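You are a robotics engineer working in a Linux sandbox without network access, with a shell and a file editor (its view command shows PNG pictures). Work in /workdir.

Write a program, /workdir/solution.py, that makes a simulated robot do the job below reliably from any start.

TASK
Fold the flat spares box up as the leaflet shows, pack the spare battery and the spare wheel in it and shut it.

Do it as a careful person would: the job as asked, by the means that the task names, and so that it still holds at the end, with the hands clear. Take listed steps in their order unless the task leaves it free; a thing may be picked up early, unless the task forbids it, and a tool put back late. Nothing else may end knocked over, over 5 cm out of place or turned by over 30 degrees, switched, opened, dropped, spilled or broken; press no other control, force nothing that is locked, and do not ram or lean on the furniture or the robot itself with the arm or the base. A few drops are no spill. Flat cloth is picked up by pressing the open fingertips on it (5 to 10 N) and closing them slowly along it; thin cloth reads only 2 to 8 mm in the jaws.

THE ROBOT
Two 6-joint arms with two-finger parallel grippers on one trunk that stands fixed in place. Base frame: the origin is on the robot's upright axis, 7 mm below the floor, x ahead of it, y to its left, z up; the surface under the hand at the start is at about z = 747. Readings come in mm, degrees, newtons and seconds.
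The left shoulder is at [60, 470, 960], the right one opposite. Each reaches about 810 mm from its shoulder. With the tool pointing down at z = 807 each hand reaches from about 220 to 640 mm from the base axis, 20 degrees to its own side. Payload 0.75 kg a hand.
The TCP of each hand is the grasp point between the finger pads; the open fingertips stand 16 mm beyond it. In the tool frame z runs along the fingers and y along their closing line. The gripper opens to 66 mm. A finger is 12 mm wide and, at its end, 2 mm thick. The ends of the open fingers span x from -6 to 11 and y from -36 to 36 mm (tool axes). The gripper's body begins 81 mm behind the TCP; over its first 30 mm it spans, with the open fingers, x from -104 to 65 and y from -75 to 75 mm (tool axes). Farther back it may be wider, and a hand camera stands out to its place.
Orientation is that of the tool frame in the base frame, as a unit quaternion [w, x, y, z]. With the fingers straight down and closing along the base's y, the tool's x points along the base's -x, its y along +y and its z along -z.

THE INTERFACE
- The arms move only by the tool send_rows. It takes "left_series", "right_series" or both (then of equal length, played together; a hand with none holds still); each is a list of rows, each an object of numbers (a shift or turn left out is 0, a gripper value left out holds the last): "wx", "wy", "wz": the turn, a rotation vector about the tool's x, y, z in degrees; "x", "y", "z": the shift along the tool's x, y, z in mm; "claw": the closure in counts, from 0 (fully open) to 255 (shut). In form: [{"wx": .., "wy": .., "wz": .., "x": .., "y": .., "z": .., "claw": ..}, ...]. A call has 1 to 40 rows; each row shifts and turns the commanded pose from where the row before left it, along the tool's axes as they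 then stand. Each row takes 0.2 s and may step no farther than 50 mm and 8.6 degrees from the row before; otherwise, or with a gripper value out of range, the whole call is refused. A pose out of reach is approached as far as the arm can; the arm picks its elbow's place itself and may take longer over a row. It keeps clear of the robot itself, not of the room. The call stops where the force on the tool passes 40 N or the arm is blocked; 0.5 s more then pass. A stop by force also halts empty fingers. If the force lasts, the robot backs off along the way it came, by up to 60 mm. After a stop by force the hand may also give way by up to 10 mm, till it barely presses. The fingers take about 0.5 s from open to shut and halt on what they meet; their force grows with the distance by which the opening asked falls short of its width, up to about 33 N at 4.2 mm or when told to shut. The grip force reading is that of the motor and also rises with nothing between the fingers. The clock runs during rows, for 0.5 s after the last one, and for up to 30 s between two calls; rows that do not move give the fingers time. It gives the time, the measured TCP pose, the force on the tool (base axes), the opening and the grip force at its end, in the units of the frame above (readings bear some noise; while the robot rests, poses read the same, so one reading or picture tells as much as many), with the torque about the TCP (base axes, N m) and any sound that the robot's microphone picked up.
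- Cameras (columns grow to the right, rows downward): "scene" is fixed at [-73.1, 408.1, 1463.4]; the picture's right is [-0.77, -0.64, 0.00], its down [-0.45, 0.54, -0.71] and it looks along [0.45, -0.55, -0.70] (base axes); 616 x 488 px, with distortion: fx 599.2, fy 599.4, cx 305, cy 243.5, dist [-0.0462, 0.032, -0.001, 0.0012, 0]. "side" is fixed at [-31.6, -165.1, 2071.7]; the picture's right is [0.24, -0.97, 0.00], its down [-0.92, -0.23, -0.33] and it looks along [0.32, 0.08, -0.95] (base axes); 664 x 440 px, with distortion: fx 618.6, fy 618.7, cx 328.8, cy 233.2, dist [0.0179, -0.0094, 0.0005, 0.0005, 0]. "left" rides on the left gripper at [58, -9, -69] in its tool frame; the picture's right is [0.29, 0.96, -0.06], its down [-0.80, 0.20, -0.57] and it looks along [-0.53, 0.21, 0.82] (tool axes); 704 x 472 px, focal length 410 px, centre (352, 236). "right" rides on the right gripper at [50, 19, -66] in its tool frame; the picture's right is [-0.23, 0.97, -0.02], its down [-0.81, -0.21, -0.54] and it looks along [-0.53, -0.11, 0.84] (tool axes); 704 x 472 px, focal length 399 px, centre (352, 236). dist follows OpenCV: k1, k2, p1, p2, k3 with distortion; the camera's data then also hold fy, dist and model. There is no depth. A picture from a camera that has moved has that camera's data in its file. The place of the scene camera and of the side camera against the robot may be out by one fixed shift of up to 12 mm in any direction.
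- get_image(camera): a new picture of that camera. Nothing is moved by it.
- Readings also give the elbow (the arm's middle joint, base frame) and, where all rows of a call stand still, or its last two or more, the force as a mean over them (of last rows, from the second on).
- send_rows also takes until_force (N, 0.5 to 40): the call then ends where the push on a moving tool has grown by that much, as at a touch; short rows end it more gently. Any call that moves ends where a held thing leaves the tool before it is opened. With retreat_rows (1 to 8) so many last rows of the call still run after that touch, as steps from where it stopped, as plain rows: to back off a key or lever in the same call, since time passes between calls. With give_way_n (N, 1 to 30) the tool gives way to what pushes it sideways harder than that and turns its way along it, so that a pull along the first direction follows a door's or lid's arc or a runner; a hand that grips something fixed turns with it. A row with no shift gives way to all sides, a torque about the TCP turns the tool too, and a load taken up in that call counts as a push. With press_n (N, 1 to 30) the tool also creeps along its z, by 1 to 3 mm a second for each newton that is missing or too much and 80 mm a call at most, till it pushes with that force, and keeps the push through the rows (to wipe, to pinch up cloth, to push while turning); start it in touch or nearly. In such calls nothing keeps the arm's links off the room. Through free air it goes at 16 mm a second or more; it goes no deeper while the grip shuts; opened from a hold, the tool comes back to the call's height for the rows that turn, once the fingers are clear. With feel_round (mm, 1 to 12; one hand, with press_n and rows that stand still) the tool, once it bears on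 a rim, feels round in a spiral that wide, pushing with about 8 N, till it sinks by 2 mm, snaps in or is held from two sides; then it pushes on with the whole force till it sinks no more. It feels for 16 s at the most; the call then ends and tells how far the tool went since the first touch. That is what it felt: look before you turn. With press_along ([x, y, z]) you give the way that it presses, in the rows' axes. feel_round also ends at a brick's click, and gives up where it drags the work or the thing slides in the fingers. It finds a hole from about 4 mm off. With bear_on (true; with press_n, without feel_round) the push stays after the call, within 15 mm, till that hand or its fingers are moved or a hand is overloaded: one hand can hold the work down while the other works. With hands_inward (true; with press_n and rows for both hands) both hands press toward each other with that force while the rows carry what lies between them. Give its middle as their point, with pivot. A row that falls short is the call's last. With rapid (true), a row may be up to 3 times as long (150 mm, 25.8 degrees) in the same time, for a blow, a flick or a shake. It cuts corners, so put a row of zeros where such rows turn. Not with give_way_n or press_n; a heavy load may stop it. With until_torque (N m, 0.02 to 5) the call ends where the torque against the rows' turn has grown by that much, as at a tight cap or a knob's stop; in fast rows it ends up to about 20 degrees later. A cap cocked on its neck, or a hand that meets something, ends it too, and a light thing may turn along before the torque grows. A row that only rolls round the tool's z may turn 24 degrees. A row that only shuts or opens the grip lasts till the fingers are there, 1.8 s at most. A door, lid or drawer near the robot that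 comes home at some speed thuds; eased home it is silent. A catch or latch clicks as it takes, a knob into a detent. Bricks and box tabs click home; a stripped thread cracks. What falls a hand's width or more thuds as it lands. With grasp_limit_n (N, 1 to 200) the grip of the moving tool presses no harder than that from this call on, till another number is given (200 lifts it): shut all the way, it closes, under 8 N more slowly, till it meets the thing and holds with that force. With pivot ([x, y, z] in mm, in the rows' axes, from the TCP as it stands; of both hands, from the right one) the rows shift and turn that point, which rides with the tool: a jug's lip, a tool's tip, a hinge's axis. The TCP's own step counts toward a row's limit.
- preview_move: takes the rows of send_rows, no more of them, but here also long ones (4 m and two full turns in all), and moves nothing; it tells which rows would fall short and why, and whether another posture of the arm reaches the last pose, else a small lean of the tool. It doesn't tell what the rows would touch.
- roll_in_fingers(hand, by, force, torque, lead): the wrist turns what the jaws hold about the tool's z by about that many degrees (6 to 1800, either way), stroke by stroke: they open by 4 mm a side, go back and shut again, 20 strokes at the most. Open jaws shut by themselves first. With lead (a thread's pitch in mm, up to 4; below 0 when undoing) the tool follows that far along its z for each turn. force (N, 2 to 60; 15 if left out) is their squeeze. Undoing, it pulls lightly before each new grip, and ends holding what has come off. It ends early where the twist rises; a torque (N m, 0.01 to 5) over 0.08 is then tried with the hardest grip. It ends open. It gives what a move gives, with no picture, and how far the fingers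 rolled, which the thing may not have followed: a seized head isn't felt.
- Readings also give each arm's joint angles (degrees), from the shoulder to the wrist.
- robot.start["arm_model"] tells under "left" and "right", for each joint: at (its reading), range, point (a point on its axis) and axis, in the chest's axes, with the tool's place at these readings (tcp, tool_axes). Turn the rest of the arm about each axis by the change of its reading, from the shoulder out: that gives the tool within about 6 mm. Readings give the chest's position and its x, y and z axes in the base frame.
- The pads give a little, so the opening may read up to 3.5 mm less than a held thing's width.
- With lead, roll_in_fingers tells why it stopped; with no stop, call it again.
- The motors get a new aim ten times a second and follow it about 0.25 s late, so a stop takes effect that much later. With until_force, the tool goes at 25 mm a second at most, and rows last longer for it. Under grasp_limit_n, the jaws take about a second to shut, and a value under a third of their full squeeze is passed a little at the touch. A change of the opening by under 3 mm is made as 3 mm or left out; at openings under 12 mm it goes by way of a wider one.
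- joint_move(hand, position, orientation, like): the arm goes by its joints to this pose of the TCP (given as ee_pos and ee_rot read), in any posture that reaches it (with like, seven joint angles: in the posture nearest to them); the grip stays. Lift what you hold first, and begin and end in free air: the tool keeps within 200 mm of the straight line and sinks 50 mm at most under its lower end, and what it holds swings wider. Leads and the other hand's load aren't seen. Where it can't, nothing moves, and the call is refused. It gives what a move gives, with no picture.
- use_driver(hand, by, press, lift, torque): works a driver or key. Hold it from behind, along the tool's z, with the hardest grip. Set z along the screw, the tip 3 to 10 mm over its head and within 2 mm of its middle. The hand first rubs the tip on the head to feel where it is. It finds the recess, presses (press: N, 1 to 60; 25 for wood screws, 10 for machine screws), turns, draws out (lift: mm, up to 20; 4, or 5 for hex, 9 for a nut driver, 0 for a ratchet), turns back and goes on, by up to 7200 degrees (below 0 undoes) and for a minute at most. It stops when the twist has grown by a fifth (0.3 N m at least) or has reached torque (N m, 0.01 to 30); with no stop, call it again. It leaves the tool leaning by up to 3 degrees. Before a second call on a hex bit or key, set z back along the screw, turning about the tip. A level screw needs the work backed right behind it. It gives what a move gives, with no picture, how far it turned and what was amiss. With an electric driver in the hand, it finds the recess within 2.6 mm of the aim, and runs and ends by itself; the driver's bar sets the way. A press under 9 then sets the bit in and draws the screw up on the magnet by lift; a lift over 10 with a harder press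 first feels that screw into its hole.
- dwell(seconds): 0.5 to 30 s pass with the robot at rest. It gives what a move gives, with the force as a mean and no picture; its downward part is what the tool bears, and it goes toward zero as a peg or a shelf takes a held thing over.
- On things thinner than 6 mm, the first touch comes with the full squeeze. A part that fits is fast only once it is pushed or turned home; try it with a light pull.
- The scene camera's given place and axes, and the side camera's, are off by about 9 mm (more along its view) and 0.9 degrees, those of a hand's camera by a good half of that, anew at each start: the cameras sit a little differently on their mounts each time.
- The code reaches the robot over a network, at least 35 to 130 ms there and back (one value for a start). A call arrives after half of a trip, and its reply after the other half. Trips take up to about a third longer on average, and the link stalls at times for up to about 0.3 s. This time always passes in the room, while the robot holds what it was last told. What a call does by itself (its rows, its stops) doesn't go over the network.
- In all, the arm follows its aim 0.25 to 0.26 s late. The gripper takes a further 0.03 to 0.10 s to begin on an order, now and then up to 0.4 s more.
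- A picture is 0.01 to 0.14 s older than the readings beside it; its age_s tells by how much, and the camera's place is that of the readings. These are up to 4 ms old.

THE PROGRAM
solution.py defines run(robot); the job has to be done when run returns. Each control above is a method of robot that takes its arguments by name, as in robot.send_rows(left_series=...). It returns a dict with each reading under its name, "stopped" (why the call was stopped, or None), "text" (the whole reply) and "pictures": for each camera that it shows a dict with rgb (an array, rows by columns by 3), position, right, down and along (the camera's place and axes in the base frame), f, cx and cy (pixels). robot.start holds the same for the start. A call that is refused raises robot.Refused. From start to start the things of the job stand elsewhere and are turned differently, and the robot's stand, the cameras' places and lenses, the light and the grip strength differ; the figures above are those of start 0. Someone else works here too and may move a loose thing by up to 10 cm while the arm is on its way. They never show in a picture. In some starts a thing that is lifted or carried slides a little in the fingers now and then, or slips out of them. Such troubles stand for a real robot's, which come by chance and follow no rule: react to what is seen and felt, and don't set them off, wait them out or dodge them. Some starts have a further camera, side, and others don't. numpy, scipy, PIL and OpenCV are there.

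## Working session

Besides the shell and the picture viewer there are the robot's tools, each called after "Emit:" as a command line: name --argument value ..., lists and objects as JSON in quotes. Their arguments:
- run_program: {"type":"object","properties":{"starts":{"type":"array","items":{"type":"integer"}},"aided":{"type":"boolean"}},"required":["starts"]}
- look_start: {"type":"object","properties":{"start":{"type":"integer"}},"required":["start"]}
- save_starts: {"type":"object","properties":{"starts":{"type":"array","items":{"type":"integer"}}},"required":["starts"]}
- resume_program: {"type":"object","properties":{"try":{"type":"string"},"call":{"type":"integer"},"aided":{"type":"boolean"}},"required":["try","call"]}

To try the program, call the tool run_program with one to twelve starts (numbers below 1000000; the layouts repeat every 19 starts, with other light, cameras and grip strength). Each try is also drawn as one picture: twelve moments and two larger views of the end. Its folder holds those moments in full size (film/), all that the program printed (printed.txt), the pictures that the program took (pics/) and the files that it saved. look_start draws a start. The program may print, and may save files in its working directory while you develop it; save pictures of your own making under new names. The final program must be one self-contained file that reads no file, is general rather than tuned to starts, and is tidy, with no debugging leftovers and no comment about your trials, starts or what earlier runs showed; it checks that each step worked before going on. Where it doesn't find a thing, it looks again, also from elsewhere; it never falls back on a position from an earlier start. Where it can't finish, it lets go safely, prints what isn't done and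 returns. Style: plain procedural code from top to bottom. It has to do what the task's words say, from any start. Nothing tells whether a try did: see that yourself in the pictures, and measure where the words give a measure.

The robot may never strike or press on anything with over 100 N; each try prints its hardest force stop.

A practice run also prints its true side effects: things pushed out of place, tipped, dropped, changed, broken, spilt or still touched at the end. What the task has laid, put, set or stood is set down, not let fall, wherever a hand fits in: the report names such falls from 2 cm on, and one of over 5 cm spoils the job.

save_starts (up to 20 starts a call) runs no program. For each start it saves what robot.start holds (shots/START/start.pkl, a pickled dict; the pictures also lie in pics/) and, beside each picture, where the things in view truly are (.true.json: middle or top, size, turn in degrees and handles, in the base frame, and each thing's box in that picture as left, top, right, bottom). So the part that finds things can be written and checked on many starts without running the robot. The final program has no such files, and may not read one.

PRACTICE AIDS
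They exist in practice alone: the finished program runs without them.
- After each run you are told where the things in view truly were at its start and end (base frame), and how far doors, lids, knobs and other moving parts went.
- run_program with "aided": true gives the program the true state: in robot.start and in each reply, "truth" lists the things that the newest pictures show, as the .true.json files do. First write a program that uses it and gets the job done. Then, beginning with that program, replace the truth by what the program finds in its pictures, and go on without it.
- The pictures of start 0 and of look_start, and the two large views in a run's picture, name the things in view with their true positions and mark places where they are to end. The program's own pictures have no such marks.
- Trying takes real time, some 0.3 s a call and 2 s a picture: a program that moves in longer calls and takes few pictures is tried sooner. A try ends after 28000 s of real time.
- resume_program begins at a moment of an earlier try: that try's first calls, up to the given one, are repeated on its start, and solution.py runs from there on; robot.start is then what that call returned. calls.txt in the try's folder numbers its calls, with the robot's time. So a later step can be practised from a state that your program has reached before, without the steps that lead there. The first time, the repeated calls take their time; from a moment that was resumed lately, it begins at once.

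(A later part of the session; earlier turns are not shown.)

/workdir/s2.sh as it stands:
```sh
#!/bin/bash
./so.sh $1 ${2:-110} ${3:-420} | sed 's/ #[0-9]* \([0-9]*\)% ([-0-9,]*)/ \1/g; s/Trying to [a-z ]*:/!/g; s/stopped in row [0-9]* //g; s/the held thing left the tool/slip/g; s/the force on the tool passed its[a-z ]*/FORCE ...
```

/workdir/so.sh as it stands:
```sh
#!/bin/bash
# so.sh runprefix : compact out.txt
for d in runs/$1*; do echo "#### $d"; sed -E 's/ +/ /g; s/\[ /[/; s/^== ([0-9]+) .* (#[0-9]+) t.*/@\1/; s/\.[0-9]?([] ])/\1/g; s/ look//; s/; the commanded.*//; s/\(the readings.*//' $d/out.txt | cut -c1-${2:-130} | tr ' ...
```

```bash
cd /workdir && ./s2.sh 068 | head -150 && sed -n '/^== 20/,$p' runs/068_start7/out.txt | head -80
```

```text
#### runs/068_start1  @0 bias [0 0 -1 -0]  @1  @2 88 86 86 85 fbe=23 82 fs=28 fbe=19 92 fs=80 fbe=5  @3 87 88 85 nbe=23 86 ns=29 nbe=22 75 ns=79 nbe=7  @4  @5 75 79 88 ns=91 nfe=-29 nbe=-29  @6 89 81 fs=90 ffe=-28(-26) fbe=-23  @7 92 85 nfe=84  @8 88 84 ffe=91  @9 78 78 front=14 #413 [lock_front, roll_front] (left hand): slip #422 [lock_front, seat_tabs] heard: click, click 75 front=90 78 front=89  @10 77 nbe=-28 85 nbe=-28 79 fbe=90  @11 77 75 nbe=87  @12 76 73 nfe=90 ffe=89 fw=78  @13 80 nfe=90 ffe=89 71 nfe=90 nw=78(80) ffe=89  @14 74 nfe=92(90) ffe=89 74 flap=63 nfe=94(90) ffe=88  @15 75 nfe=98(90) ffe=88 73 nfe=99(90) nw=82(94) ffe=88 77 nfe=99(90) nw=94 ffe=88  @16 82 ffe=88 78 ffe=88 fw=92(94)  @17 79 nfe=98(90) ffe=88(90) 76 ffe=89 75 back=39 lid=-1 nfe=95(90)  @18 79 nfe=96(90)  @19 80 nfe=96(90)  @20 80 flap=64 nfe=96(90) 74 lid=-0 flap=64 73 back=91 lid=90(93) flap=88 DONE #819 t1828   
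#### runs/068_start11  @0 bias [4 5 -1 0]  @1  @2 84 85 85 fbe=25 84 fs=27(28) fbe=22 82 fs=80 fbe=5  @3 84 86 83 nbe=23 88 ns=29 nbe=23 80 ns=80 nbe=5  @4  @5 81 77 75 ns=89 nfe=-22 nbe=-17  @6 88 85 fs=90 ffe=-30 fbe=-30  @7 76 85 nfe=85  @8 81 78 ffe=90  @9 78 75 front=14 #410 [lock_front, seat_tabs] heard: click, click 80 front=89 78 front=88  @10 69 nbe=-17 94 nbe=-18 89 fbe=90  @11 85 84 nbe=90  @12 72 77 nfe=91 ffe=89 fw=79  @13 70 nfe=90 ffe=89 71 nfe=96(90) nw=78(80) ffe=89  @14 78 nfe=97(90) ffe=88 72 flap=66(64) nfe=97(90) ffe=88(90)  @15 78 ffe=88 79 nw=93 ffe=87  @16 86 ffe=87 84 ffe=87 fw=90(92)  @17 73 nfe=97(90) ffe=87(90) 63 nfe=97(90) ffe=85(90) 72 back=40 lid=2 nfe=97(90)  @18 71 nfe=97(90)  @19 70 nfe=97(90)  @20 71 nfe=96(90) 54 lid=1 flap=65 nfe=97(90) 71 back=91(87) lid=89(93) flap=76(87) nfe=97(90) nw=87(93) DONE #772 t1691   
#### runs/068_start12  @0 bias [-8 -0 -0 -0]  @1  @2 72 90 87 fbe=22 85 fs=29 fbe=20 82 fs=82 fbe=4  @3 81 84 81 nbe=16 79 ns=29 nbe=15 75 ns=80(82) nbe=2  @4  @5 72 79 82 ns=88 nfe=-19 nbe=-18  @6 88 88 fs=89 ffe=-24 fbe=-21  @7 88 77 nfe=85  @8 84 76 ffe=90  @9 81 80 front=13 #405 [lock_front, seat_tabs] heard: click, click 74 front=89 79 front=88  @10 77 89 85 fbe=90  @11 70 69 nbe=91  @12 69 76 nfe=90 ffe=89 fw=80  @13 76 nfe=90 ffe=89 73 nfe=90 nw=79 ffe=89  @14 77 nfe=90 ffe=89 75 flap=66 nfe=90 ffe=88  @15 81 nfe=90 ffe=88 80 nfe=90 nw=91 ffe=88  @16 85 nfe=90 ffe=88 83 nfe=90 ffe=88 fw=94(97)  @17 74 nfe=90 ffe=88(90) 62 nfe=86(90) ffe=88(90) 61 back=40 lid=2  @18 62  @19 65 flap=66  @20 67 flap=66 66 lid=-3 flap=66 68 back=91 lid=90(93) flap=75(87) DONE #774 t1695   
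#### runs/068_start17  @0 bias [-1 0 -0 0]  @1  @2 87 86 86 fbe=22 82 fs=30(28) fbe=19 82 fs=83 fbe=5  @3 78 81 77 nbe=14(12) 73 ns=28 nbe=11 69 ns=80(82) nbe=2  @4  @5 70 72 73 ns=88(90) nfe=-21 nbe=-22  @6 85 90 fs=89 ffe=-19 fbe=-12  @7 89 83 nfe=86  @8 89 79 ffe=90  @9 82 82 front=13 #409 [lock_front, seat_tabs] heard: click, click 80 front=89 83 front=89 ffe=84(90)  @10 85 83 79 fbe=90  @11 68 68 nbe=90  @12 69 73 nfe=90 ffe=90 fw=81  @13 75 nfe=90 ffe=90 70 nfe=90 nw=79 ffe=90  @14 78 nfe=90 ffe=90 76 flap=63(65) nfe=90 ffe=90  @15 70 nfe=90 ffe=90 77 nfe=90 nw=88(90) ffe=96  @16 80 nfe=90 83 nfe=89 fw=90  @17 82 nfe=90 ffe=98(90) 81 nfe=96(90) ffe=96(90) 78 back=39 lid=-1 nfe=96(90) ffe=96(90)  @18 73 nfe=96(90) ffe=96(90)  @19 74 flap=63 nfe=96(90) ffe=96(90)  @20 74 flap=63 nfe=96(90) ffe=96(90) 75 lid=-1 flap=63 nfe=96(90) ffe=96(90) 71 back=91 lid=90(93) flap=98(87) nfe=96(90) ffe=96(90) DONE #778 t1737   
#### runs/068_start18  @0 bias [-1 -3 -0 -0]  @1  @2 81 83 89 fbe=9 86 fbe=28 85 fs=28 fbe=24 87 fs=83 fbe=4  @3 81 82 78 nbe=24 80 ns=29 nbe=23 71 ns=80 nbe=5  @4  @5 66 66 80 ns=89 nfe=-22 nbe=-19  @6 82 83 fs=89 ffe=-23 fbe=-16  @7 88 86 nfe=81  @8 83 80 ffe=90  @9 75 79 front=14 #419 [lock_front, seat_tabs] heard: click, click 88 front=89 83 front=89 ffe=83(90)  @10 80 91 nbe=-18 83 nbe=-18 fbe=89  @11 77 nbe=-18 72 nbe=90  @12 75 74 nfe=90 ffe=90 fw=81  @13 78 nfe=90 ffe=89 67 nfe=90 nw=81 ffe=89  @14 79 nfe=92(90) ffe=89 76 flap=64 nfe=93(90) ffe=89  @15 76 nfe=98(90) ffe=89 83 nfe=99(90) nw=91 ffe=88  @16 79 ffe=88 77 ffe=88 fw=93(95)  @17 73 ERR(4,-2,0) nfe=99(90) ffe=88(90) 68 nfe=97(90) ffe=83(90) 74 ERR(4,-3,0) back=38 lid=-0 nfe=96(90) ffe=83(90)  @18 67 nfe=96(90)  @19 66 nfe=96(90)  @20 67 flap=65 nfe=96(90) 66 lid=-2(-0) flap=65 nfe=96(90) ffe=83(90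) 68 back=91(90) lid=89 flap=76(89) nfe=96(90) ffe=84(90) DONE #787 t1732   
#### runs/068_start7  @0 bias [-1 1 -0 0]  @1  @2 83 85 89 fbe=24 88 81 fs=32(28) fbe=19 92 fs=83 fbe=4  @3 86 78 77 nbe=17(14) 75 ns=28 nbe=14 72 ns=81 nbe=2  @4  @5 75 75 68 ns=88(90) nfe=-25 nbe=-25  @6 83 91 fs=89 ffe=-24 fbe=-19  @7 89 86 nfe=84  @8 84 74 ffe=91  @9 80 81 front=13 #429 [lock_front, roll_front] (left hand): slip #435 [lock_front, seat_tabs] heard: click, click 73 front=88(90) 73 front=88  @10 78 82 75 fbe=90  @11 80 82 nbe=88  @12 73 79 nfe=90 ffe=89 fw=81  @13 72 nfe=90 ffe=89 75 nfe=90 nw=79(80) ffe=89  @14 77 nfe=90 ffe=89 73 flap=64 nfe=90 ffe=94(90)  @15 75 nfe=90 73 nfe=90 nw=91  @16 87 nfe=90 85 nfe=90 fw=93(95)  @17 82 nfe=90 ffe=99(90) 75 nfe=88 ffe=97(90) 89 back=39 lid=2 ffe=97(90)  @18 77 ffe=97(90)  @19 77 flap=65 ffe=96(90)  @20 78 flap=65 ffe=96(90) 73 lid=22(3) flap=65 ffe=96(90) #786 [swing_lid_over, push_lid] (right hand): FORCE! (right hand): FORCE40 N 71 back=18 lid=29(34) flap=65 ffe=96(90) 79 lid=25 flap=65 ffe=97(90) #8  
== 20 shut the lid #761 t1663
 #767 78% (355,98,0) flap=65 ffe=96(90)
 #773 73% (355,98,0) lid=22(3) flap=65 ffe=96(90)
   #786 ['swing_lid_over', 'push_lid'] stopped in row 13 (right hand): the force on the tool passed its limit at 40 N (the readings are from after the stop); the commanded pose is now the m
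Trying to shut the lid: stopped in row 13 (right hand): the force on the tool passed its limit at 40 N (the readings are from after the stop); the commanded pose is now the measured one.
 #800 71% (372,107,6) back=18 lid=29(34) flap=65 ffe=96(90)
 #806 79% (372,107,6) lid=25 flap=65 ffe=97(90)
   #820 ['swing_lid_over', 'push_lid'] stopped in row 13 (right hand): the force on the tool passed its limit at 40 N (the readings are from after the stop); the commanded pose is now the m
Trying to shut the lid: stopped in row 13 (right hand): the force on the tool passed its limit at 40 N (the readings are from after the stop); the commanded pose is now the measured one.
 #834 63% (373,107,6) back=18 lid=29(34) flap=65 ffe=97(90)
 #840 80% (372,107,6) lid=24 flap=65 ffe=97(90)
   #856 ['swing_lid_over', 'push_lid'] stopped in row 13 (right hand): the force on the tool passed its limit at 40 N (the readings are from after the stop); the commanded pose is now the m
Trying to shut the lid: stopped in row 13 (right hand): the force on the tool passed its limit at 40 N (the readings are from after the stop); the commanded pose is now the measured one.
 #870 67% (373,107,6) back=17 lid=31(34) flap=65 ffe=97(90)
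 #876 78% (373,107,6) lid=27 flap=65 ffe=97(90)
   #890 ['swing_lid_over', 'push_lid'] stopped in row 13 (right hand): the force on the tool passed its limit at 40 N (the readings are from after the stop); the commanded pose is now the m
Trying to shut the lid: stopped in row 13 (right hand): the force on the tool passed its limit at 40 N (the readings are from after the stop); the commanded pose is now the measured one.
 #904 66% (373,108,7) back=17 lid=32(34) flap=65 ffe=97(90)
 #910 75% (373,109,6) lid=28 flap=65 nfe=89 ffe=97(90)
   #925 ['swing_lid_over', 'push_lid'] stopped in row 14 (right hand): the force on the tool passed its limit at 40 N (the readings are from after the stop); the commanded pose is now the m
Trying to shut the lid: stopped in row 14 (right hand): the force on the tool passed its limit at 40 N (the readings are from after the stop); the commanded pose is now the measured one.
 #939 68% (374,108,6) back=18 lid=32(34) flap=65 nfe=89 ffe=97(90)
 #945 75% (374,108,6) lid=28 flap=65 nfe=89 ffe=97(90)
   #960 ['swing_lid_over', 'push_lid'] stopped in row 13 (right hand): the force on the tool passed its limit at 40 N (the readings are from after the stop); the commanded pose is now the m
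Trying to shut the lid: stopped in row 13 (right hand): the force on the tool passed its limit at 40 N (the readings are from after the stop); the commanded pose is now the measured one.
FAILED shut the lid
```

```bash
cd /workdir && wc -l src/*.py && cat src/work.py
```

```text
   89 src/dev.py
   13 src/exp1.py
  111 src/kin.py
  173 src/model.py
  217 src/motion.py
  369 src/vision.py
  768 src/work.py
 1740 total


# ---------------------------------------------------------------- looking

# Ways of holding a hand's camera to the box: lean toward the shoulder, lean away from the robot, turn, distance.
VIEWS = [(10, 10, 0, 300), (0, 0, 80, 300), (25, 0, -80, 300), (35, 10, 0, 240), (20, -25, 150, 280)]


def view_from(hand, target, lean, pitch, yaw, distance):
    """Take a picture of a point with a hand's camera, from as near as the arm can get."""
    s, mount = MIRROR[hand], state[hand]["mount"]
    R = rx(s * lean) @ ry(pitch) @ rz(s * yaw) @ DOWN
    best = pose(R, target - R @ (mount[:3, 3] + unit(mount[:3, 2] - 0.15 * mount[:3, 1]) * distance))
    choices = [best] + line(best, pose(R, rest_pose(hand)[:3, 3]), 10)
    travel(hand, next((T for T in choices if reachable(hand, T, 5)), rest_pose(hand)), OPEN)
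    learn(hand)
    return take(hand)


def look(hand, panel):
    """Measure the box and its creases anew, from two sides of one panel."""
    loosen("box", [8, 8, 0, 2])
    for name in CREASES[3:]:
        loosen(name, 1.2 if abs(angle(name)) > 8 else 0.3)
    target = apply(box_pose(), PANELS[panel][1] * (0.5, 0.85, 0) + 20 * EZ)
    if not fit_box([view_from(hand, target, *way) for way in VIEWS[:2][::1 if hand == "left" else -1]]):
        loosen("box", [35, 35, 0, 8])
        for name in CREASES:
            loosen(name, abs(angle(name)) / 12)
        raise RuntimeError("the box does not look as it should")


def find_items():
    missing = set(ITEMS)
    for x, y in ((400, 210), (350, 40), (350, 360), (560, 280)):
        view = view_from("left", vec(x, y, table_z()), 0, 15, 0, 400)
        missing = {item for item in missing if not spot(view, item)}
        if not missing:
            return
    travel("left", rest_pose("left"))
    for view in map(take, state["fixed"]):
        missing = {item for item in missing if not spot(view, item)}
    check(not missing, "the %s cannot be seen" % " and the ".join(missing))


# ---------------------------------------------------------------- handling

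def crease_frame(name, along=0.0):
    """On a crease: x toward the parent panel, z out of that panel's inner face."""
    parent, point, out, _ = PANELS[name]
    side = np.cross(EZ, -out)
    return panels_now()[parent] @ pose(np.c_[-out, side, EZ], point + np.abs(side) * along)


def facing(C, way):
    """Which way round a tool that closes across a crease has its camera toward the given side."""
    return -np.sign(C[:3, 1] @ way)


def jaws(C, point, tilt, flip, gap=0.0, finger=0, lean=0.0):
    """Fingers closing across a crease, with the inner (-1) or outer (1) fingertip or their middle (0) at a point."""
    R = ry(tilt) @ rx(lean * flip) @ rz(90 * flip) @ DOWN
    return C @ tool_at(np.asarray(point, float), R, TIP + EY * finger * flip * gap / 2)


def fingertips(hand, point, lean, yaw=-90, by_corner=True):
    """The shut fingertips at a point, with the tool leaning toward its own end of the box."""
    s = MIRROR[hand]
    R = rz(box_place()[2]) @ rx(s * lean) @ rz(s * yaw) @ DOWN
    return tool_at(point, R, TIP - 5 * EX * np.sign(R[2, 0]) * by_corner)


def arrive(hand, T, gap, hover=60, close=8):
    travel(hand, shifted(T, EZ * hover), gap)
    move(hand, shifted(T, EZ * close), step=15)
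    settle(hand, 0.7)
    move(hand, T, step=4)


def stay(hand, rows, gap=None, push=(0, 0, 0), **options):
    follow(hand, [state[hand]["want"]] * rows, gap, push, **options)


def shift_hand(hand, shift, step=15.0, **options):
    move(hand, shifted(state[hand]["want"], shift), step=step, **options)


def swing(hand, C, degrees, step=7.0):
    """Turn a hand about a crease, in the sense that folds it, as far as the wrist allows; gives how far that was."""
    start = state[hand]["want"]
    while degrees > 90 and not reachable(hand, about(C[:3, 3], C[:3, 1] * degrees) @ start):
        degrees -= 2
    turns = np.linspace(0, degrees, int(abs(degrees) / step) + 2)[1:]
    follow(hand, [about(C[:3, 3], C[:3, 1] * a) @ start for a in turns])
    return degrees


def check_grip(hand, least, most, what):
    check(least < gap_now(hand) < most, "the %s hand has no hold of the %s" % (hand, what))


def let_go(hand, gap=32, back=50):
    state[hand]["grip"] = None
    stay(hand, 2, gap, grasp_limit_n=200)
    shift_hand(hand, -back * state[hand]["want"][:3, 2])


def withdraw(hand):
    ease(hand)
    shift_hand(hand, EZ * max(0, table_z() + 110 - apply(state[hand]["want"], TIP)[2]))
    travel(hand, rest_pose(hand))


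def hold_down(hand, y, force, lean=20, yaw=-90):
    arrive(hand, fingertips(hand, apply(box_pose(), (0, y, CARD)), lean, yaw), 0, 90)
    stay(hand, 2, push=-EZ * force)


def grip_wall(hand, wall, along, camera, lean=0.0):
    C = crease_frame(wall, along)
    thickness = 9.7 if wall == "front" else CARD
    arrive(hand, jaws(C, ((thickness - CARD) / 2, 0, 18), 0, facing(C, camera), lean=lean), 46, 70, 38)
    stay(hand, 4, 0)
    check_grip(hand, thickness / 3, thickness + 4, wall + " wall")
    state[hand]["grip"] = inv(box_pose()) @ state[hand]["want"]


def put_box(hand, place, pitch=0.0, force=3.0):
    """Move the gripped box over the table, tipped up by pitch on its front edge."""
    start = box_pose()
    state["x"][AT["box"][[0, 1, 3]]] = place
    fix("pitch", pitch)
    goal = box_pose()
    count = len(line(start, goal, 10)) + int(np.linalg.norm(turn_vector((inv(start) @ goal)[:3, :3])) / 3)
    path = [between(start, goal, (k + 1) / count, FRONT_EDGE) @ state[hand]["grip"] for k in range(count)]
    follow(hand, path, push=-EZ * force)


def hold_front_wall():
    if state["left"]["grip"] is None:
        withdraw("right")
        look("left", "front")
        grip_wall("left", "front", 0, -EX)


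def box_is_at(place, slack):
    return np.all(np.abs(box_place() - place) < slack)


def pressing_path(hand, point, start, goal):
    """Poses of a fingertip that presses on one point of the sliding blank, as far as the hand can follow it."""
    path = []
    for t in np.linspace(0, 1, 30):
        place = apply(between(start, goal, t, np.zeros(3)), point)
        x, y, _ = place - SHOULDER[hand]
        lean = np.interp(np.hypot(x, y), [500, 720], [10, 45])
        T = tool_at(place, rz(np.degrees(np.arctan2(y, x))) @ ry(-lean) @ DOWN, TIP + 5 * EX)
        if not reachable(hand, T) or place[0] < NEAREST:
            break
        path.append(T)
    return path


def slide_blank(place):
    """Press on the flat blank at each end that has far to go, and slide it toward a place."""
    start, goal = box_pose(), pose(rz(place[2]), (*place[:2], table_z()))
    paths, ways = {}, {}
    for hand, rows in (("right", (-230, -170, -110)), ("left", (175, 120))):
        points = [(x, y, CARD) for y in rows for x in (30, 0, 70, -35, -70)]
        point = max(points, key=lambda p: len(pressing_path(hand, p, start, goal)))
        path = pressing_path(hand, point, start, goal)
        if len(path) > 8:
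            paths[hand], ways[hand] = path, apply(goal, point) - apply(start, point)
    check(paths, "neither hand reaches the blank")
    farthest = max(map(np.linalg.norm, ways.values()))
    hands = [hand for hand in paths if np.linalg.norm(ways[hand]) > 0.4 * farthest]
    count = min(len(paths[hand]) for hand in hands)
    for hand in HANDS:
        withdraw(hand)
    for hand in hands:
        arrive(hand, paths[hand][0], 0, 80, 10)
        stay(hand, 1, push=-EZ * 9)
    change = (place - box_place()) * (count - 1) / 29
    state["x"][AT["box"][[0, 1, 3]]] += 0.85 * change
    loosen("box", vec(0.1, 0.1, 0, 0.03) * farthest)
    play({hand: plan_for(hand, paths[hand][:count], push=3 * unit(ways[hand]) - EZ * 9) for hand in hands})
    for hand in hands:
        shift_hand(hand, EZ * 60)
    withdraw("left")


def drag_box(wall, place):
    grip_wall("right", wall, -30, -EY)
    put_box("right", place)
    let_go("right", 46)


def item_pose(place, height):
    return tool_at(vec(*place[:2], table_z() + height + 4), rz(place[2]) @ DOWN)


def ground_under(place):
    return CARD * np.all(np.abs(apply(inv(box_pose()), (*place[:2], table_z()))[:2]) < 92)


def finger_room(place):
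    """How far the open fingers around a place stay from the box's walls and from the battery."""
    tips = apply(item_pose(place, 0), [(0, -OPEN / 2, 0), (0, OPEN / 2, 0)])
    from_walls = np.abs(np.abs(apply(inv(box_pose()), tips)[:, :2]).max(1) - 93)
    from_battery = np.linalg.norm(tips[:, :2] - state["items"]["battery"][:2], axis=1) - 35
    return min(30, *from_walls, *from_battery)


def carry(item, goal, clearance):
    """Take an item across its width with the left hand, carry it low and set it down."""
    for distance in (260, 190):
        x, y, yaw = state["items"][item]
        view = view_from("left", vec(x, y, table_z() + ITEM_HEIGHT), 0, 0, -yaw, distance)
        check(spot(view, item), "the %s is no longer where it was" % item)
    place = state["items"][item]
    if item == "wheel":
        place = max((place + EZ * yaw for yaw in (0, 45, -45, -90)), key=finger_room)
    arrive("left", item_pose(place, ground_under(place)), OPEN if item == "wheel" else 56, 75, 22)
    stay("left", 6, 0, grasp_limit_n=18)
    check_grip("left", 12, 60, item)
    move("left", item_pose(place, clearance), item_pose(goal, clearance), item_pose(goal, 12), step=20, carrying=True)
    move("left", item_pose(goal, ground_under(goal) - miss("left")[2] / 2), step=4, carrying=True)
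    check_grip("left", 12, 60, item)
    let_go("left", min(OPEN, gap_now("left") + 18), 70)


# ---------------------------------------------------------------- folding
# Folded card springs back by two fifths, so each crease is bent well past its angle and held there for a while.

def pinch_ear(side):
    """With one fingertip on the flat side wall, catch the end of its back ear with the other and bend it up a little."""
    ear, out = side + " back ear", PANELS[side + " side"][2]
    C = crease_frame(ear, -5 * out[0])

    def at(tilt, gap):
        return jaws(C, (6.5, 0, 1.5), tilt, facing(C, out), gap, -1)

    arrive("right", at(-2.6, OPEN), OPEN)
    stay("right", 1, push=-EZ * 10)
    expect(ear, 23, 10)
    follow("right", [at(-2.6, 64)] + [at(-2.6, 62)] * 4, 50, -EZ * 10, grasp_limit_n=6)
    check_grip("right", 53, OPEN, ear)
    follow("right", [at(tilt, 60.5) for tilt in np.linspace(0, 52, 20)], 50, -EZ * 10)
    follow("right", [shifted(at(52, OPEN), EZ * height) for height in (3, 7, 12, 20)], OPEN, grasp_limit_n=200)
    move("right", shifted(at(0, OPEN), EZ * 75), step=12)


def lift_by_ear(side):
    """Take the raised ear across its width and tilt the side wall off the table by it."""
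    wall = side + " side"
    C = crease_frame(wall, -93 - 28 * cos(angle(side + " back ear")))

    def at(tilt, height=0.0):
        return jaws(C @ pose(ry(tilt)), (-24.6, 0, 3.5 + height), 0, facing(C, -EY))

    start = max(0.0, angle(wall))
    arrive("right", at(start), 60)
    stay("right", 6, 0, grasp_limit_n=22)
    check_grip("right", 36, 47, side + " back ear")
    expect(wall, 26, 10)
    loosen(side + " back ear", 4)
    follow("right", [at(tilt) for tilt in np.linspace(start, 56, 20)], 0, -EZ * 3)
    wait(2)
    follow("right", [at(tilt) for tilt in (50, 44, 38, 33)])
    follow("right", [at(33, height) for height in (2, 5, 8)], 56, grasp_limit_n=200)
    move("right", at(33, 40), at(0, 70), step=12)


def fold_up(name, width, along, top, seconds, camera=-EY, lean=0.0):
    """Get the right hand's outer finger under a panel's free edge and fold the panel over between the fingers."""
    on_table = angle("pitch") < 1
    C = crease_frame(name, along) @ pose(p=EZ * (0 if on_table else -8))
    start = angle(name)
    depth = min(21 if start < 40 else 14, apply(C, ry(start) @ (-width * EX))[2] - table_z() - 2.5)

    def span(slant):
        return (depth * cos(slant) + CARD) / sin(slant) - 0.1 * depth

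    def at(fold, tilt, gap):
        point = ry(fold) @ vec(-width, 0, -1.5) + ry(tilt) @ vec(0.1 * depth, 0, -depth)
        return jaws(C, point, tilt, facing(C, camera), gap, 1, lean)

    slant = max(33, start)
    tilt, gap = start - slant, span(slant)
    if on_table:
        arrive("right", shifted(at(start, tilt, gap + 14), -7 * C[:3, 0]), gap + 14)
    else:
        arrive("right", shifted(at(start, tilt, 2 * gap - OPEN), -3 * C[:3, 0]), OPEN, 70, 25)
        gaps = np.linspace(OPEN, gap + 4, 4)[1:]
        follow("right", [at(start, tilt, 2 * gap - g) for g in gaps], gaps)
    expect(name, 0.58 * top, 22)
    follow("right", [at(start, tilt, gap)] * 3, 0, grasp_limit_n=9)
    for parts, squeeze in zip(np.linspace(0, 1, 17)[1:].reshape(4, 4), (12, 16, 20, 28)):
        tilts = tilt + (top - 84 - tilt) * np.minimum(1.3 * parts, 1)
        slants = np.interp(parts, [0, 0.3, 1], [slant, slant + 6, 84])
        path = [at(s + t, t, span(s)) for s, t in zip(slants, tilts)]
        follow("right", path, 0, -EZ * 3 * on_table, grasp_limit_n=squeeze)
    wait(seconds)
    swing("right", C, -0.41 * top, 10)
    let_go("right")


def press_over(name, width, along):
    """Press a standing panel far down over its parent with the right hand's fingertips, farther with each try."""
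    C = crease_frame(name, along)
    top = min(160, 151 + 4 * earlier_tries(name))

    def at(fold):
        return fingertips("right", apply(C, ry(fold) @ vec(10 - width, 0, -2)), 15, by_corner=False)

    start = angle(name) - 25
    arrive("right", at(start), 0)
    expect(name, 0.59 * top, 6)
    follow("right", [at(fold) for fold in np.linspace(start, 130, 9)])
    for fold in (138, (138 + top) / 2, top, top, top):
        insist("right", at(fold))
        if fold == top:
            wait(3)
    ease("right")
    follow("right", [at(fold) for fold in np.linspace(top, 65, 9)])
    shift_hand("right", EZ * 50)


def turn_ear_in(hand, ear):
    C = crease_frame(ear)
    up, out = C[:3, 1] * np.sign(C[2, 1]), C[:3, :3] @ ry(angle(ear)) @ -EX
    arrive(hand, tool_at(C[:3, 3] + 37 * out + 9 * up, np.c_[out, np.cross(out, up), -up]), 36, 50, 20)
    stay(hand, 4, 0)
    start = angle(ear)
    loosen(ear, 10)
    check_grip(hand, 1, 6, ear)
    expect(ear, 85, 30)
    top = start + swing(hand, C, 156 - start, 8)
    wait(8)
    swing(hand, C, -0.42 * top, 9)
    let_go(hand)


def tip_onto_front():
    """Tip the box onto its front panel, held flat, so that the panel afterward stands off the table."""
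    C = crease_frame("front")
    withdraw("left")
    grip_wall("right", "near side", -65, -EY, 10)
    hold_down("left", 115, 12, 30, 90)
    expect("front", 12, 5)
    swing("right", C, -29, 2)
    wait(8)
    swing("right", C, 12, 3)
    shift_hand("left", EZ * 90)
    swing("right", C, 17, 3)
    let_go("right", 40)
    withdraw("right")


def roll_front():
    """Raise the front wall with one finger of the left hand and roll its inner part over."""
    C = crease_frame("front")
    flip = facing(C, -EX)

    def at(point, tilt, gap, finger=-1):
        return jaws(C, point, tilt, flip, gap, finger)

    front, roll = angle("front"), angle("rim") + angle("inner")
    for name in ("front", "rim", "inner"):
        expect(name, 90, 30)
    for side in ("near", "far"):
        expect(side + " front ear", 89, 1)
    if roll < 40:
        slope = front + roll / 2
        arrive("left", at((-125, 0, 5), -40, 0), 0)
        move("left", at(ry(slope) @ vec(-96, 0, -14), -40, 0), step=8)
        folds = np.linspace(slope, 90, 15)[1:]
        gaps, tilts = np.interp(folds, [35, 80], [0, 58]), np.interp(folds, [slope, 90], [-40, -25])
        points = [ry(fold) @ vec(-90, 0, np.interp(fold - slope, [0, 36], [-14, -3])) for fold in folds]
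        follow("left", list(map(at, points, tilts, gaps)), gaps)
        points = [vec(np.interp(r, [30, 70], [0, -9]), 0, 48) + ry(r) @ vec(-3, 0, 42) for r in range(0, 97, 4)]
        follow("left", [at(point, -25, 58) for point in points])
    else:
        path = [at(ry(fold) @ vec(-35, 0, -2.5), -40, OPEN, 1) for fold in np.linspace(front - 15, 90, 12)]
        travel("left", path[0] @ pose(p=-70 * EZ), OPEN)
        settle("left")
        move("left", *path, step=8)
    for roll, tilt, out in ((110, -25, 8), (125, -25, 6), (140, -18, 4), (155, -10, 3)):
        point = vec(6.7 - out, 0, 48) + ry(roll) @ vec(-1.5, 0, 35)
        gap = (point[0] + 1.5 + out) / cos(tilt)
        move("left", at(point, tilt, gap), gap=gap, step=5, push=-EZ * 8 * sin(roll))
    move("left", astride_front(11, 14), astride_front(11, 8), gap=27, step=4, push=-EZ * 3)
    insist("left", astride_front(11, 8), push=-EZ * 3)


def astride_front(inward, height):
    C = crease_frame("front")
    return jaws(C, (inward, 0, height), 0, facing(C, -EX))


def seat_tabs():
    """Squeeze the rolled front wall, and slide down it with a lighter grip to draw its tabs into the floor."""
    follow("left", [astride_front(3.3, 8)] * 5, 0)
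    for _ in range(4):
        if gap_now("left") > 11:
            wait(4)
    if gap_now("left") < 11:
        stay("left", 6, 8.2)
        follow("left", [astride_front(3.3, z) for z in np.linspace(7, 2, 10)], push=np.outer(np.linspace(4, 20, 10), -EZ))
        stay("left", 3, push=-EZ * 4)
    let_go("left", 32 if gap_now("left") < 11 else OPEN, 70)
    ease("left")


def press_rim():
    """Press the rolled front wall right home."""
    point = apply(panels_now()["front"], (0, 148.1, 9.5))
    for name in ("front", "rim", "inner"):
        expect(name, 90, 20)
    arrive("left", fingertips("left", point, -2, by_corner=False), 0, 30)
    for force in (8, 14, 20):
        stay("left", 6, push=-EZ * force)
    wait(4)
    shift_hand("left", EZ * 50)


def behind_lid(opening, bent):
    """The right fingertips behind the lid, which has turned by opening in all and by at least bent at its own crease."""
    lid = max(bent, opening - 90)
    reach = np.interp(opening, [60, 90], [168, 60])
    point = ry(opening - lid) @ (-48.2 * EX + ry(lid) @ vec(-reach, 0, -1.5))
    return fingertips("right", apply(crease_frame("back"), point), 48, by_corner=opening < 138)


def push_lid(start, end, bent):
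    follow("right", [behind_lid(a, bent) for a in np.linspace(start, end, int(abs(end - start) / 3) + 2)])


def get_behind_lid():
    """Hold the box by its front and put the right fingertips behind the lid; gives the opening that they stand at."""
    hold_front_wall()
    put_box("left", SHUTTING_PLACE)
    opening, bent = angle("back") + angle("lid"), max(0.0, angle("lid"))
    under, touching = behind_lid(max(15, opening - 12), bent), behind_lid(max(35, opening), bent)
    if opening < 27:
        put_box("left", SHUTTING_PLACE, 18)
    travel("right", shifted(under, (0, -60, 60)), 0)
    move("right", shifted(under, (0, -60, 0)), under, touching, step=10)
    put_box("left", SHUTTING_PLACE, force=8)
    return max(35, opening)


def swing_lid_over():
    """Push the lid over till its wings are inside the side walls, with a left finger as a stop for the box."""
    bent = max(0.0, angle("lid"))
    opening = get_behind_lid()
    for name in ("back", "lid"):
        expect(name, 90, 25)
    push_lid(opening, 115, bent)
    C = crease_frame("front")
    flip = facing(C, -EX)
    state["left"]["grip"] = None
    follow("left", [jaws(C, (-1.5, 0, 18), 0, flip, gap, 1) for gap in (14, 20, 26)], (14, 20, 26))
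    follow("left", [jaws(C, (-2, 0, min(z, 36)), tilt, flip, 26, 1) for z, tilt in np.linspace((18, 0), (50, -48), 12)])
    push_lid(115, 155, bent)
    check(miss("right")[2] < 13, "a wing has caught on a side wall")
    shift_hand("left", (0, 50, 5), 10)
    shift_hand("left", (0, 0, 120), 20)


def over_lid(ajar, reach, tilt):
    """The left hand's inner fingertip on the nearly shut lid, at some reach from its hinge."""
    C = crease_frame("front")
    return jaws(C, vec(193.2, 0, 48.2) + ry(ajar) @ vec(-reach, 0, 1.5), -tilt, facing(C, -EX), 40, -1)


def tuck_flap():
    """With the right hand behind the box, hold the lid nearly shut with one finger and bend its flap in with the other."""
    travel("left", shifted(over_lid(18, 168, 28), EZ * 75), 40)
    settle("left")
    move("left", over_lid(18, 168, 28), step=8)
    stop = fingertips("right", apply(crease_frame("back"), (-1.5, 0, 40)), 35)
    travel("right", shifted(stop, (0, -30, 45)), 0)
    move("right", shifted(stop, -EY * 12), step=12)
    settle("right")
    move("right", stop, step=4)
    y = box_place()[1] + 7
    for stage in ((18, 153, 28), (17, 147, 28), (13, 146, 30), (8, 146, 32), (8, 152, 10)):
        state["x"][AT["box"][1]] = y + miss("right")[1]
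        insist("left", over_lid(*stage))
        check(miss("left")[2] - state["left"]["lead"][2] < 8, "the flap has caught on the front wall")


def press_lid():
    follow("left", [over_lid(ajar, 152, 0) for ajar in np.linspace(8, 0.5, 8)], push=-EZ * 8)
    wait(10)
    ease("left")
    shift_hand("left", EZ * 80)


# ---------------------------------------------------------------- the steps
# Each step looks first. It gives True if its work is done, and otherwise does the next piece of it.
# Places (x, y, turn) are where the hands have room for that work, clear of the robot's own stand.

NEAREST = 262
SIDE_PLACES = {"far": vec(312, -150, 0), "near": vec(393, -125, -7)}
FOLDING_PLACE = vec(345, 10, 0)
BACK_EAR_PLACES = {"far": FOLDING_PLACE, "near": vec(382, 10, -11)}
SHUTTING_PLACE = vec(355, 95, 0)
PARKING = [vec(430, 295, 0), vec(520, 295, 0), vec(345, 338, 0), vec(570, 230, 0)]
PACKED_AT = {"battery": (22, 24, 0), "wheel": (-30, -32, 0)}


def find_box():
    """Find the flat blank, and from its outline learn the errors of the cameras and of the arms' joints."""
    for hand in HANDS:
        travel(hand, rest_pose(hand), OPEN)
        settle(hand)
        fit_fingers(take(hand))
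    views = [take(name) for name in state["fixed"]]
    check(find_blank(views), "the flat box cannot be seen")
    for hand, y in (("right", -20), ("left", 90)):
        fits = 0
        for way in VIEWS:
            view = view_from(hand, apply(box_pose(), (0, y, 0)), *way)
            fit_fingers(view)
            fits += fit_flat(view, *((45, 7.5) if fits < 2 else (15, 3))) > 0
        travel(hand, rest_pose(hand))
        check(fits >= 3, "the %s camera does not see the flat box well" % hand)
    state.update(P=1e-4 * np.eye(len(SPREAD)), seen=state["x"].copy())
    fix("shake", 0)
    return True


def clear_the_way():
    find_items()
    for item, other in (ITEMS, ITEMS[::-1]):
        x, y, _ = state["items"][item]
        if x < 545 and y < (320 if abs(x - FOLDING_PLACE[0]) < 65 else 275):
            carry(item, next(p for p in PARKING if np.linalg.norm((p - state["items"][other])[:2]) > 80), 28)
            return False
    withdraw("left")
    return True


def raise_side(side):
    wall, place = side + " side", SIDE_PLACES[side]
    look("right", side + " back ear")
    if angle(wall) > 68:
        return True
    if side == "far" and angle(wall) < 15 and not box_is_at(place, (14, 55, 5)):
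        slide_blank(place)
    elif side == "near" and not box_is_at(place, (12, 20, 5)):
        drag_box("far side", place)
    elif angle(wall) > 15:
        expect(side + " back ear", 8, 8)
        fold_up(wall, 48, 40 * (side == "near"), 134, 8)
    elif angle(side + " back ear") > 14:
        lift_by_ear(side)
    else:
        pinch_ear(side)
    return False


def square_side(side):
    wall = side + " side"
    look("right", wall)
    if not box_is_at(FOLDING_PLACE, (12, 14, 4)):
        drag_box("far side", FOLDING_PLACE)
    elif angle(wall) > 85:
        return True
    else:
        hold_down("left", 55, 14)
        for ear in (" front ear", " back ear"):
            expect(side + ear, -20, 12)
        press_over(wall, 48, -50)
        withdraw("left")
    return False


def fold_front_ear(side):
    ear = side + " front ear"
    withdraw("right")
    look("left", ear)
    if angle(ear) > 75:
        return True
    hold_down("right", -60, 10)
    turn_ear_in("left", ear)
    return False


def lock_front():
    withdraw("right")
    look("left", "front")
    closed = angle("front") > 78
    if closed and state["clicks"] >= 2 and earlier_tries("rim"):
        for name in ("front", "rim", "inner", "near front ear", "far front ear"):
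            fix(name, 90)
        return True
    if closed:
        hold_down("right", -50, 14)
        if state["clicks"] < 2:
            arrive("left", astride_front(6, 8), 40, 70, 50)
            seat_tabs()
        press_rim()
    elif angle("front") + (angle("rim") + angle("inner")) / 2 < 8:
        tip_onto_front()
    else:
        state["clicks"] = 0
        hold_down("right", -50, 18)
        roll_front()
        seat_tabs()
    return False


def fold_back_ear(side):
    ear = side + " back ear"
    hold_front_wall()
    put_box("left", BACK_EAR_PLACES[side], force=5)
    look("right", ear)
    if angle(ear) > 83:
        return True
    turn_ear_in("right", ear)
    return False


def fold_lid_edge(name):
    """Tip the box up by its front, so that a finger fits under the lid, and fold a wing or the flap."""
    x, along, top, camera, lean, enough = {"far wing": (320, -10, 132, -EY, 18, 62), "near wing": (360, -10, 132, -EY, 15, 62),
                                           "flap": (360, 0, 106, -EX, 0, 56)}[name]
    hold_front_wall()
    if angle("pitch") < 1 or abs(box_place()[0] - x) > 15:
        travel("right", rest_pose("right"))
        put_box("left", (x, 0, 0), 25)
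        expect("pitch", 23, 1.5)
        expect("back", -3, 1.5)
        expect("lid", -3, 2)
    look("right", name)
    if angle(name) > enough:
        return True
    fold_up(name, 39.5, along, top, 6, camera, lean)
    for part in ("pitch", "back", "lid"):
        loosen(part, 1.5)
    return False


def square_wing(side):
    wing = side + " wing"
    if state["left"]["grip"] is not None:
        put_box("left", SHUTTING_PLACE)
        let_go("left", 40)
        withdraw("left")
        for name in ("back", "lid"):
            fix(name, 0)
    look("right", wing)
    if angle(wing) > 87:
        return True
    withdraw("right")
    hold_down("left", -160, 14, 22)
    press_over(wing, 39.6, 15)
    withdraw("left")
    return False


def raise_back():
    withdraw("right")
    if state["left"]["grip"] is None:
        look("left", "back")
        if angle("back") > 27:
            return True
    opening = get_behind_lid()
    expect("back", 42, 15)
    expect("lid", 0, 4)
    push_lid(opening, 106, 0)
    wait(6)
    push_lid(106, 28, 0)
    shift_hand("right", (0, -60, 0))
    let_go("left")
    return False


def pack(item):
    withdraw("right")
    look("left", "floor")
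    find_items()
    goal = vec(*apply(box_pose(), PACKED_AT[item])[:2], box_place()[2])
    carry(item, goal, 60)
    find_items()
    return np.linalg.norm((state["items"][item] - goal)[:2]) < 25


def shut_lid():
    withdraw("right")
    look("left", "floor")
    opening = angle("back") + angle("lid")
    if opening > 176.5:
        return True
    loosen("lid", 10)
    if opening < 150:
        swing_lid_over()
    if opening < 170:
        expect("flap", 87, 10)
        tuck_flap()
        press_lid()
        shift_hand("right", (0, -40, 60))
    else:
        arrive("left", over_lid(10, 152, 0), 40)
        press_lid()
    return False


STEPS = [("find the box", find_box), ("clear a place for folding", clear_the_way),
         ("raise the far side", raise_side, "far"), ("raise the near side", raise_side, "near"),
         ("keep the place clear", clear_the_way),
         ("square the near side", square_side, "near"), ("square the far side", square_side, "far"),
         ("fold the near front ear", fold_front_ear, "near"), ("fold the far front ear", fold_front_ear, "far"),
         ("roll and lock the front wall", lock_front),
         ("fold the far back ear", fold_back_ear, "far"), ("fold the near back ear", fold_back_ear, "near"),
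         ("fold the far wing", fold_lid_edge, "far wing"), ("fold the near wing", fold_lid_edge, "near wing"),
         ("fold the flap", fold_lid_edge, "flap"),
         ("square the near wing", square_wing, "near"), ("square the far wing", square_wing, "far"),
         ("raise the back wall", raise_back),
         ("pack the battery", pack, "battery"), ("pack the wheel", pack, "wheel"), ("shut the lid", shut_lid)]


def back_off():
    """Set the box down, open both hands and draw them clear."""
    for hand in HANDS[::-1]:
        for _ in range(3):
            try:
                ease(hand)
                if hand == "left" and state[hand]["grip"] is not None:
                    put_box(hand, box_place())
                if state[hand]["want"][2, 3] < table_z() + 250:
                    let_go(hand, min(OPEN, gap_now(hand) + 24) if gap_now(hand) > 1 else 0)
                withdraw(hand)
                break
            except (RuntimeError, state["robot"].Refused):
                state[hand]["grip"] = None
    fix("pitch", 0)
    loosen("box", [12, 12, 0, 4])


def see_through(title, step, *arguments):
    faults = 0
    for _ in range(14):
        try:
            if step(*arguments):
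                return True
        except (RuntimeError, state["robot"].Refused) as fault:
            print("Trying to %s: %s." % (title, fault))
            back_off()
            faults += 1
            if faults > 5:
                break
    return False


def run(robot):
    begin(robot)
    left_to_do = list(STEPS)
    while left_to_do and see_through(*left_to_do[0]):
        left_to_do.pop(0)
    back_off()
    if left_to_do:
        print("Not done: " + ", ".join(title for title, *_ in left_to_do) + ".")
    else:
        print("The box is folded, packed and shut.")
```

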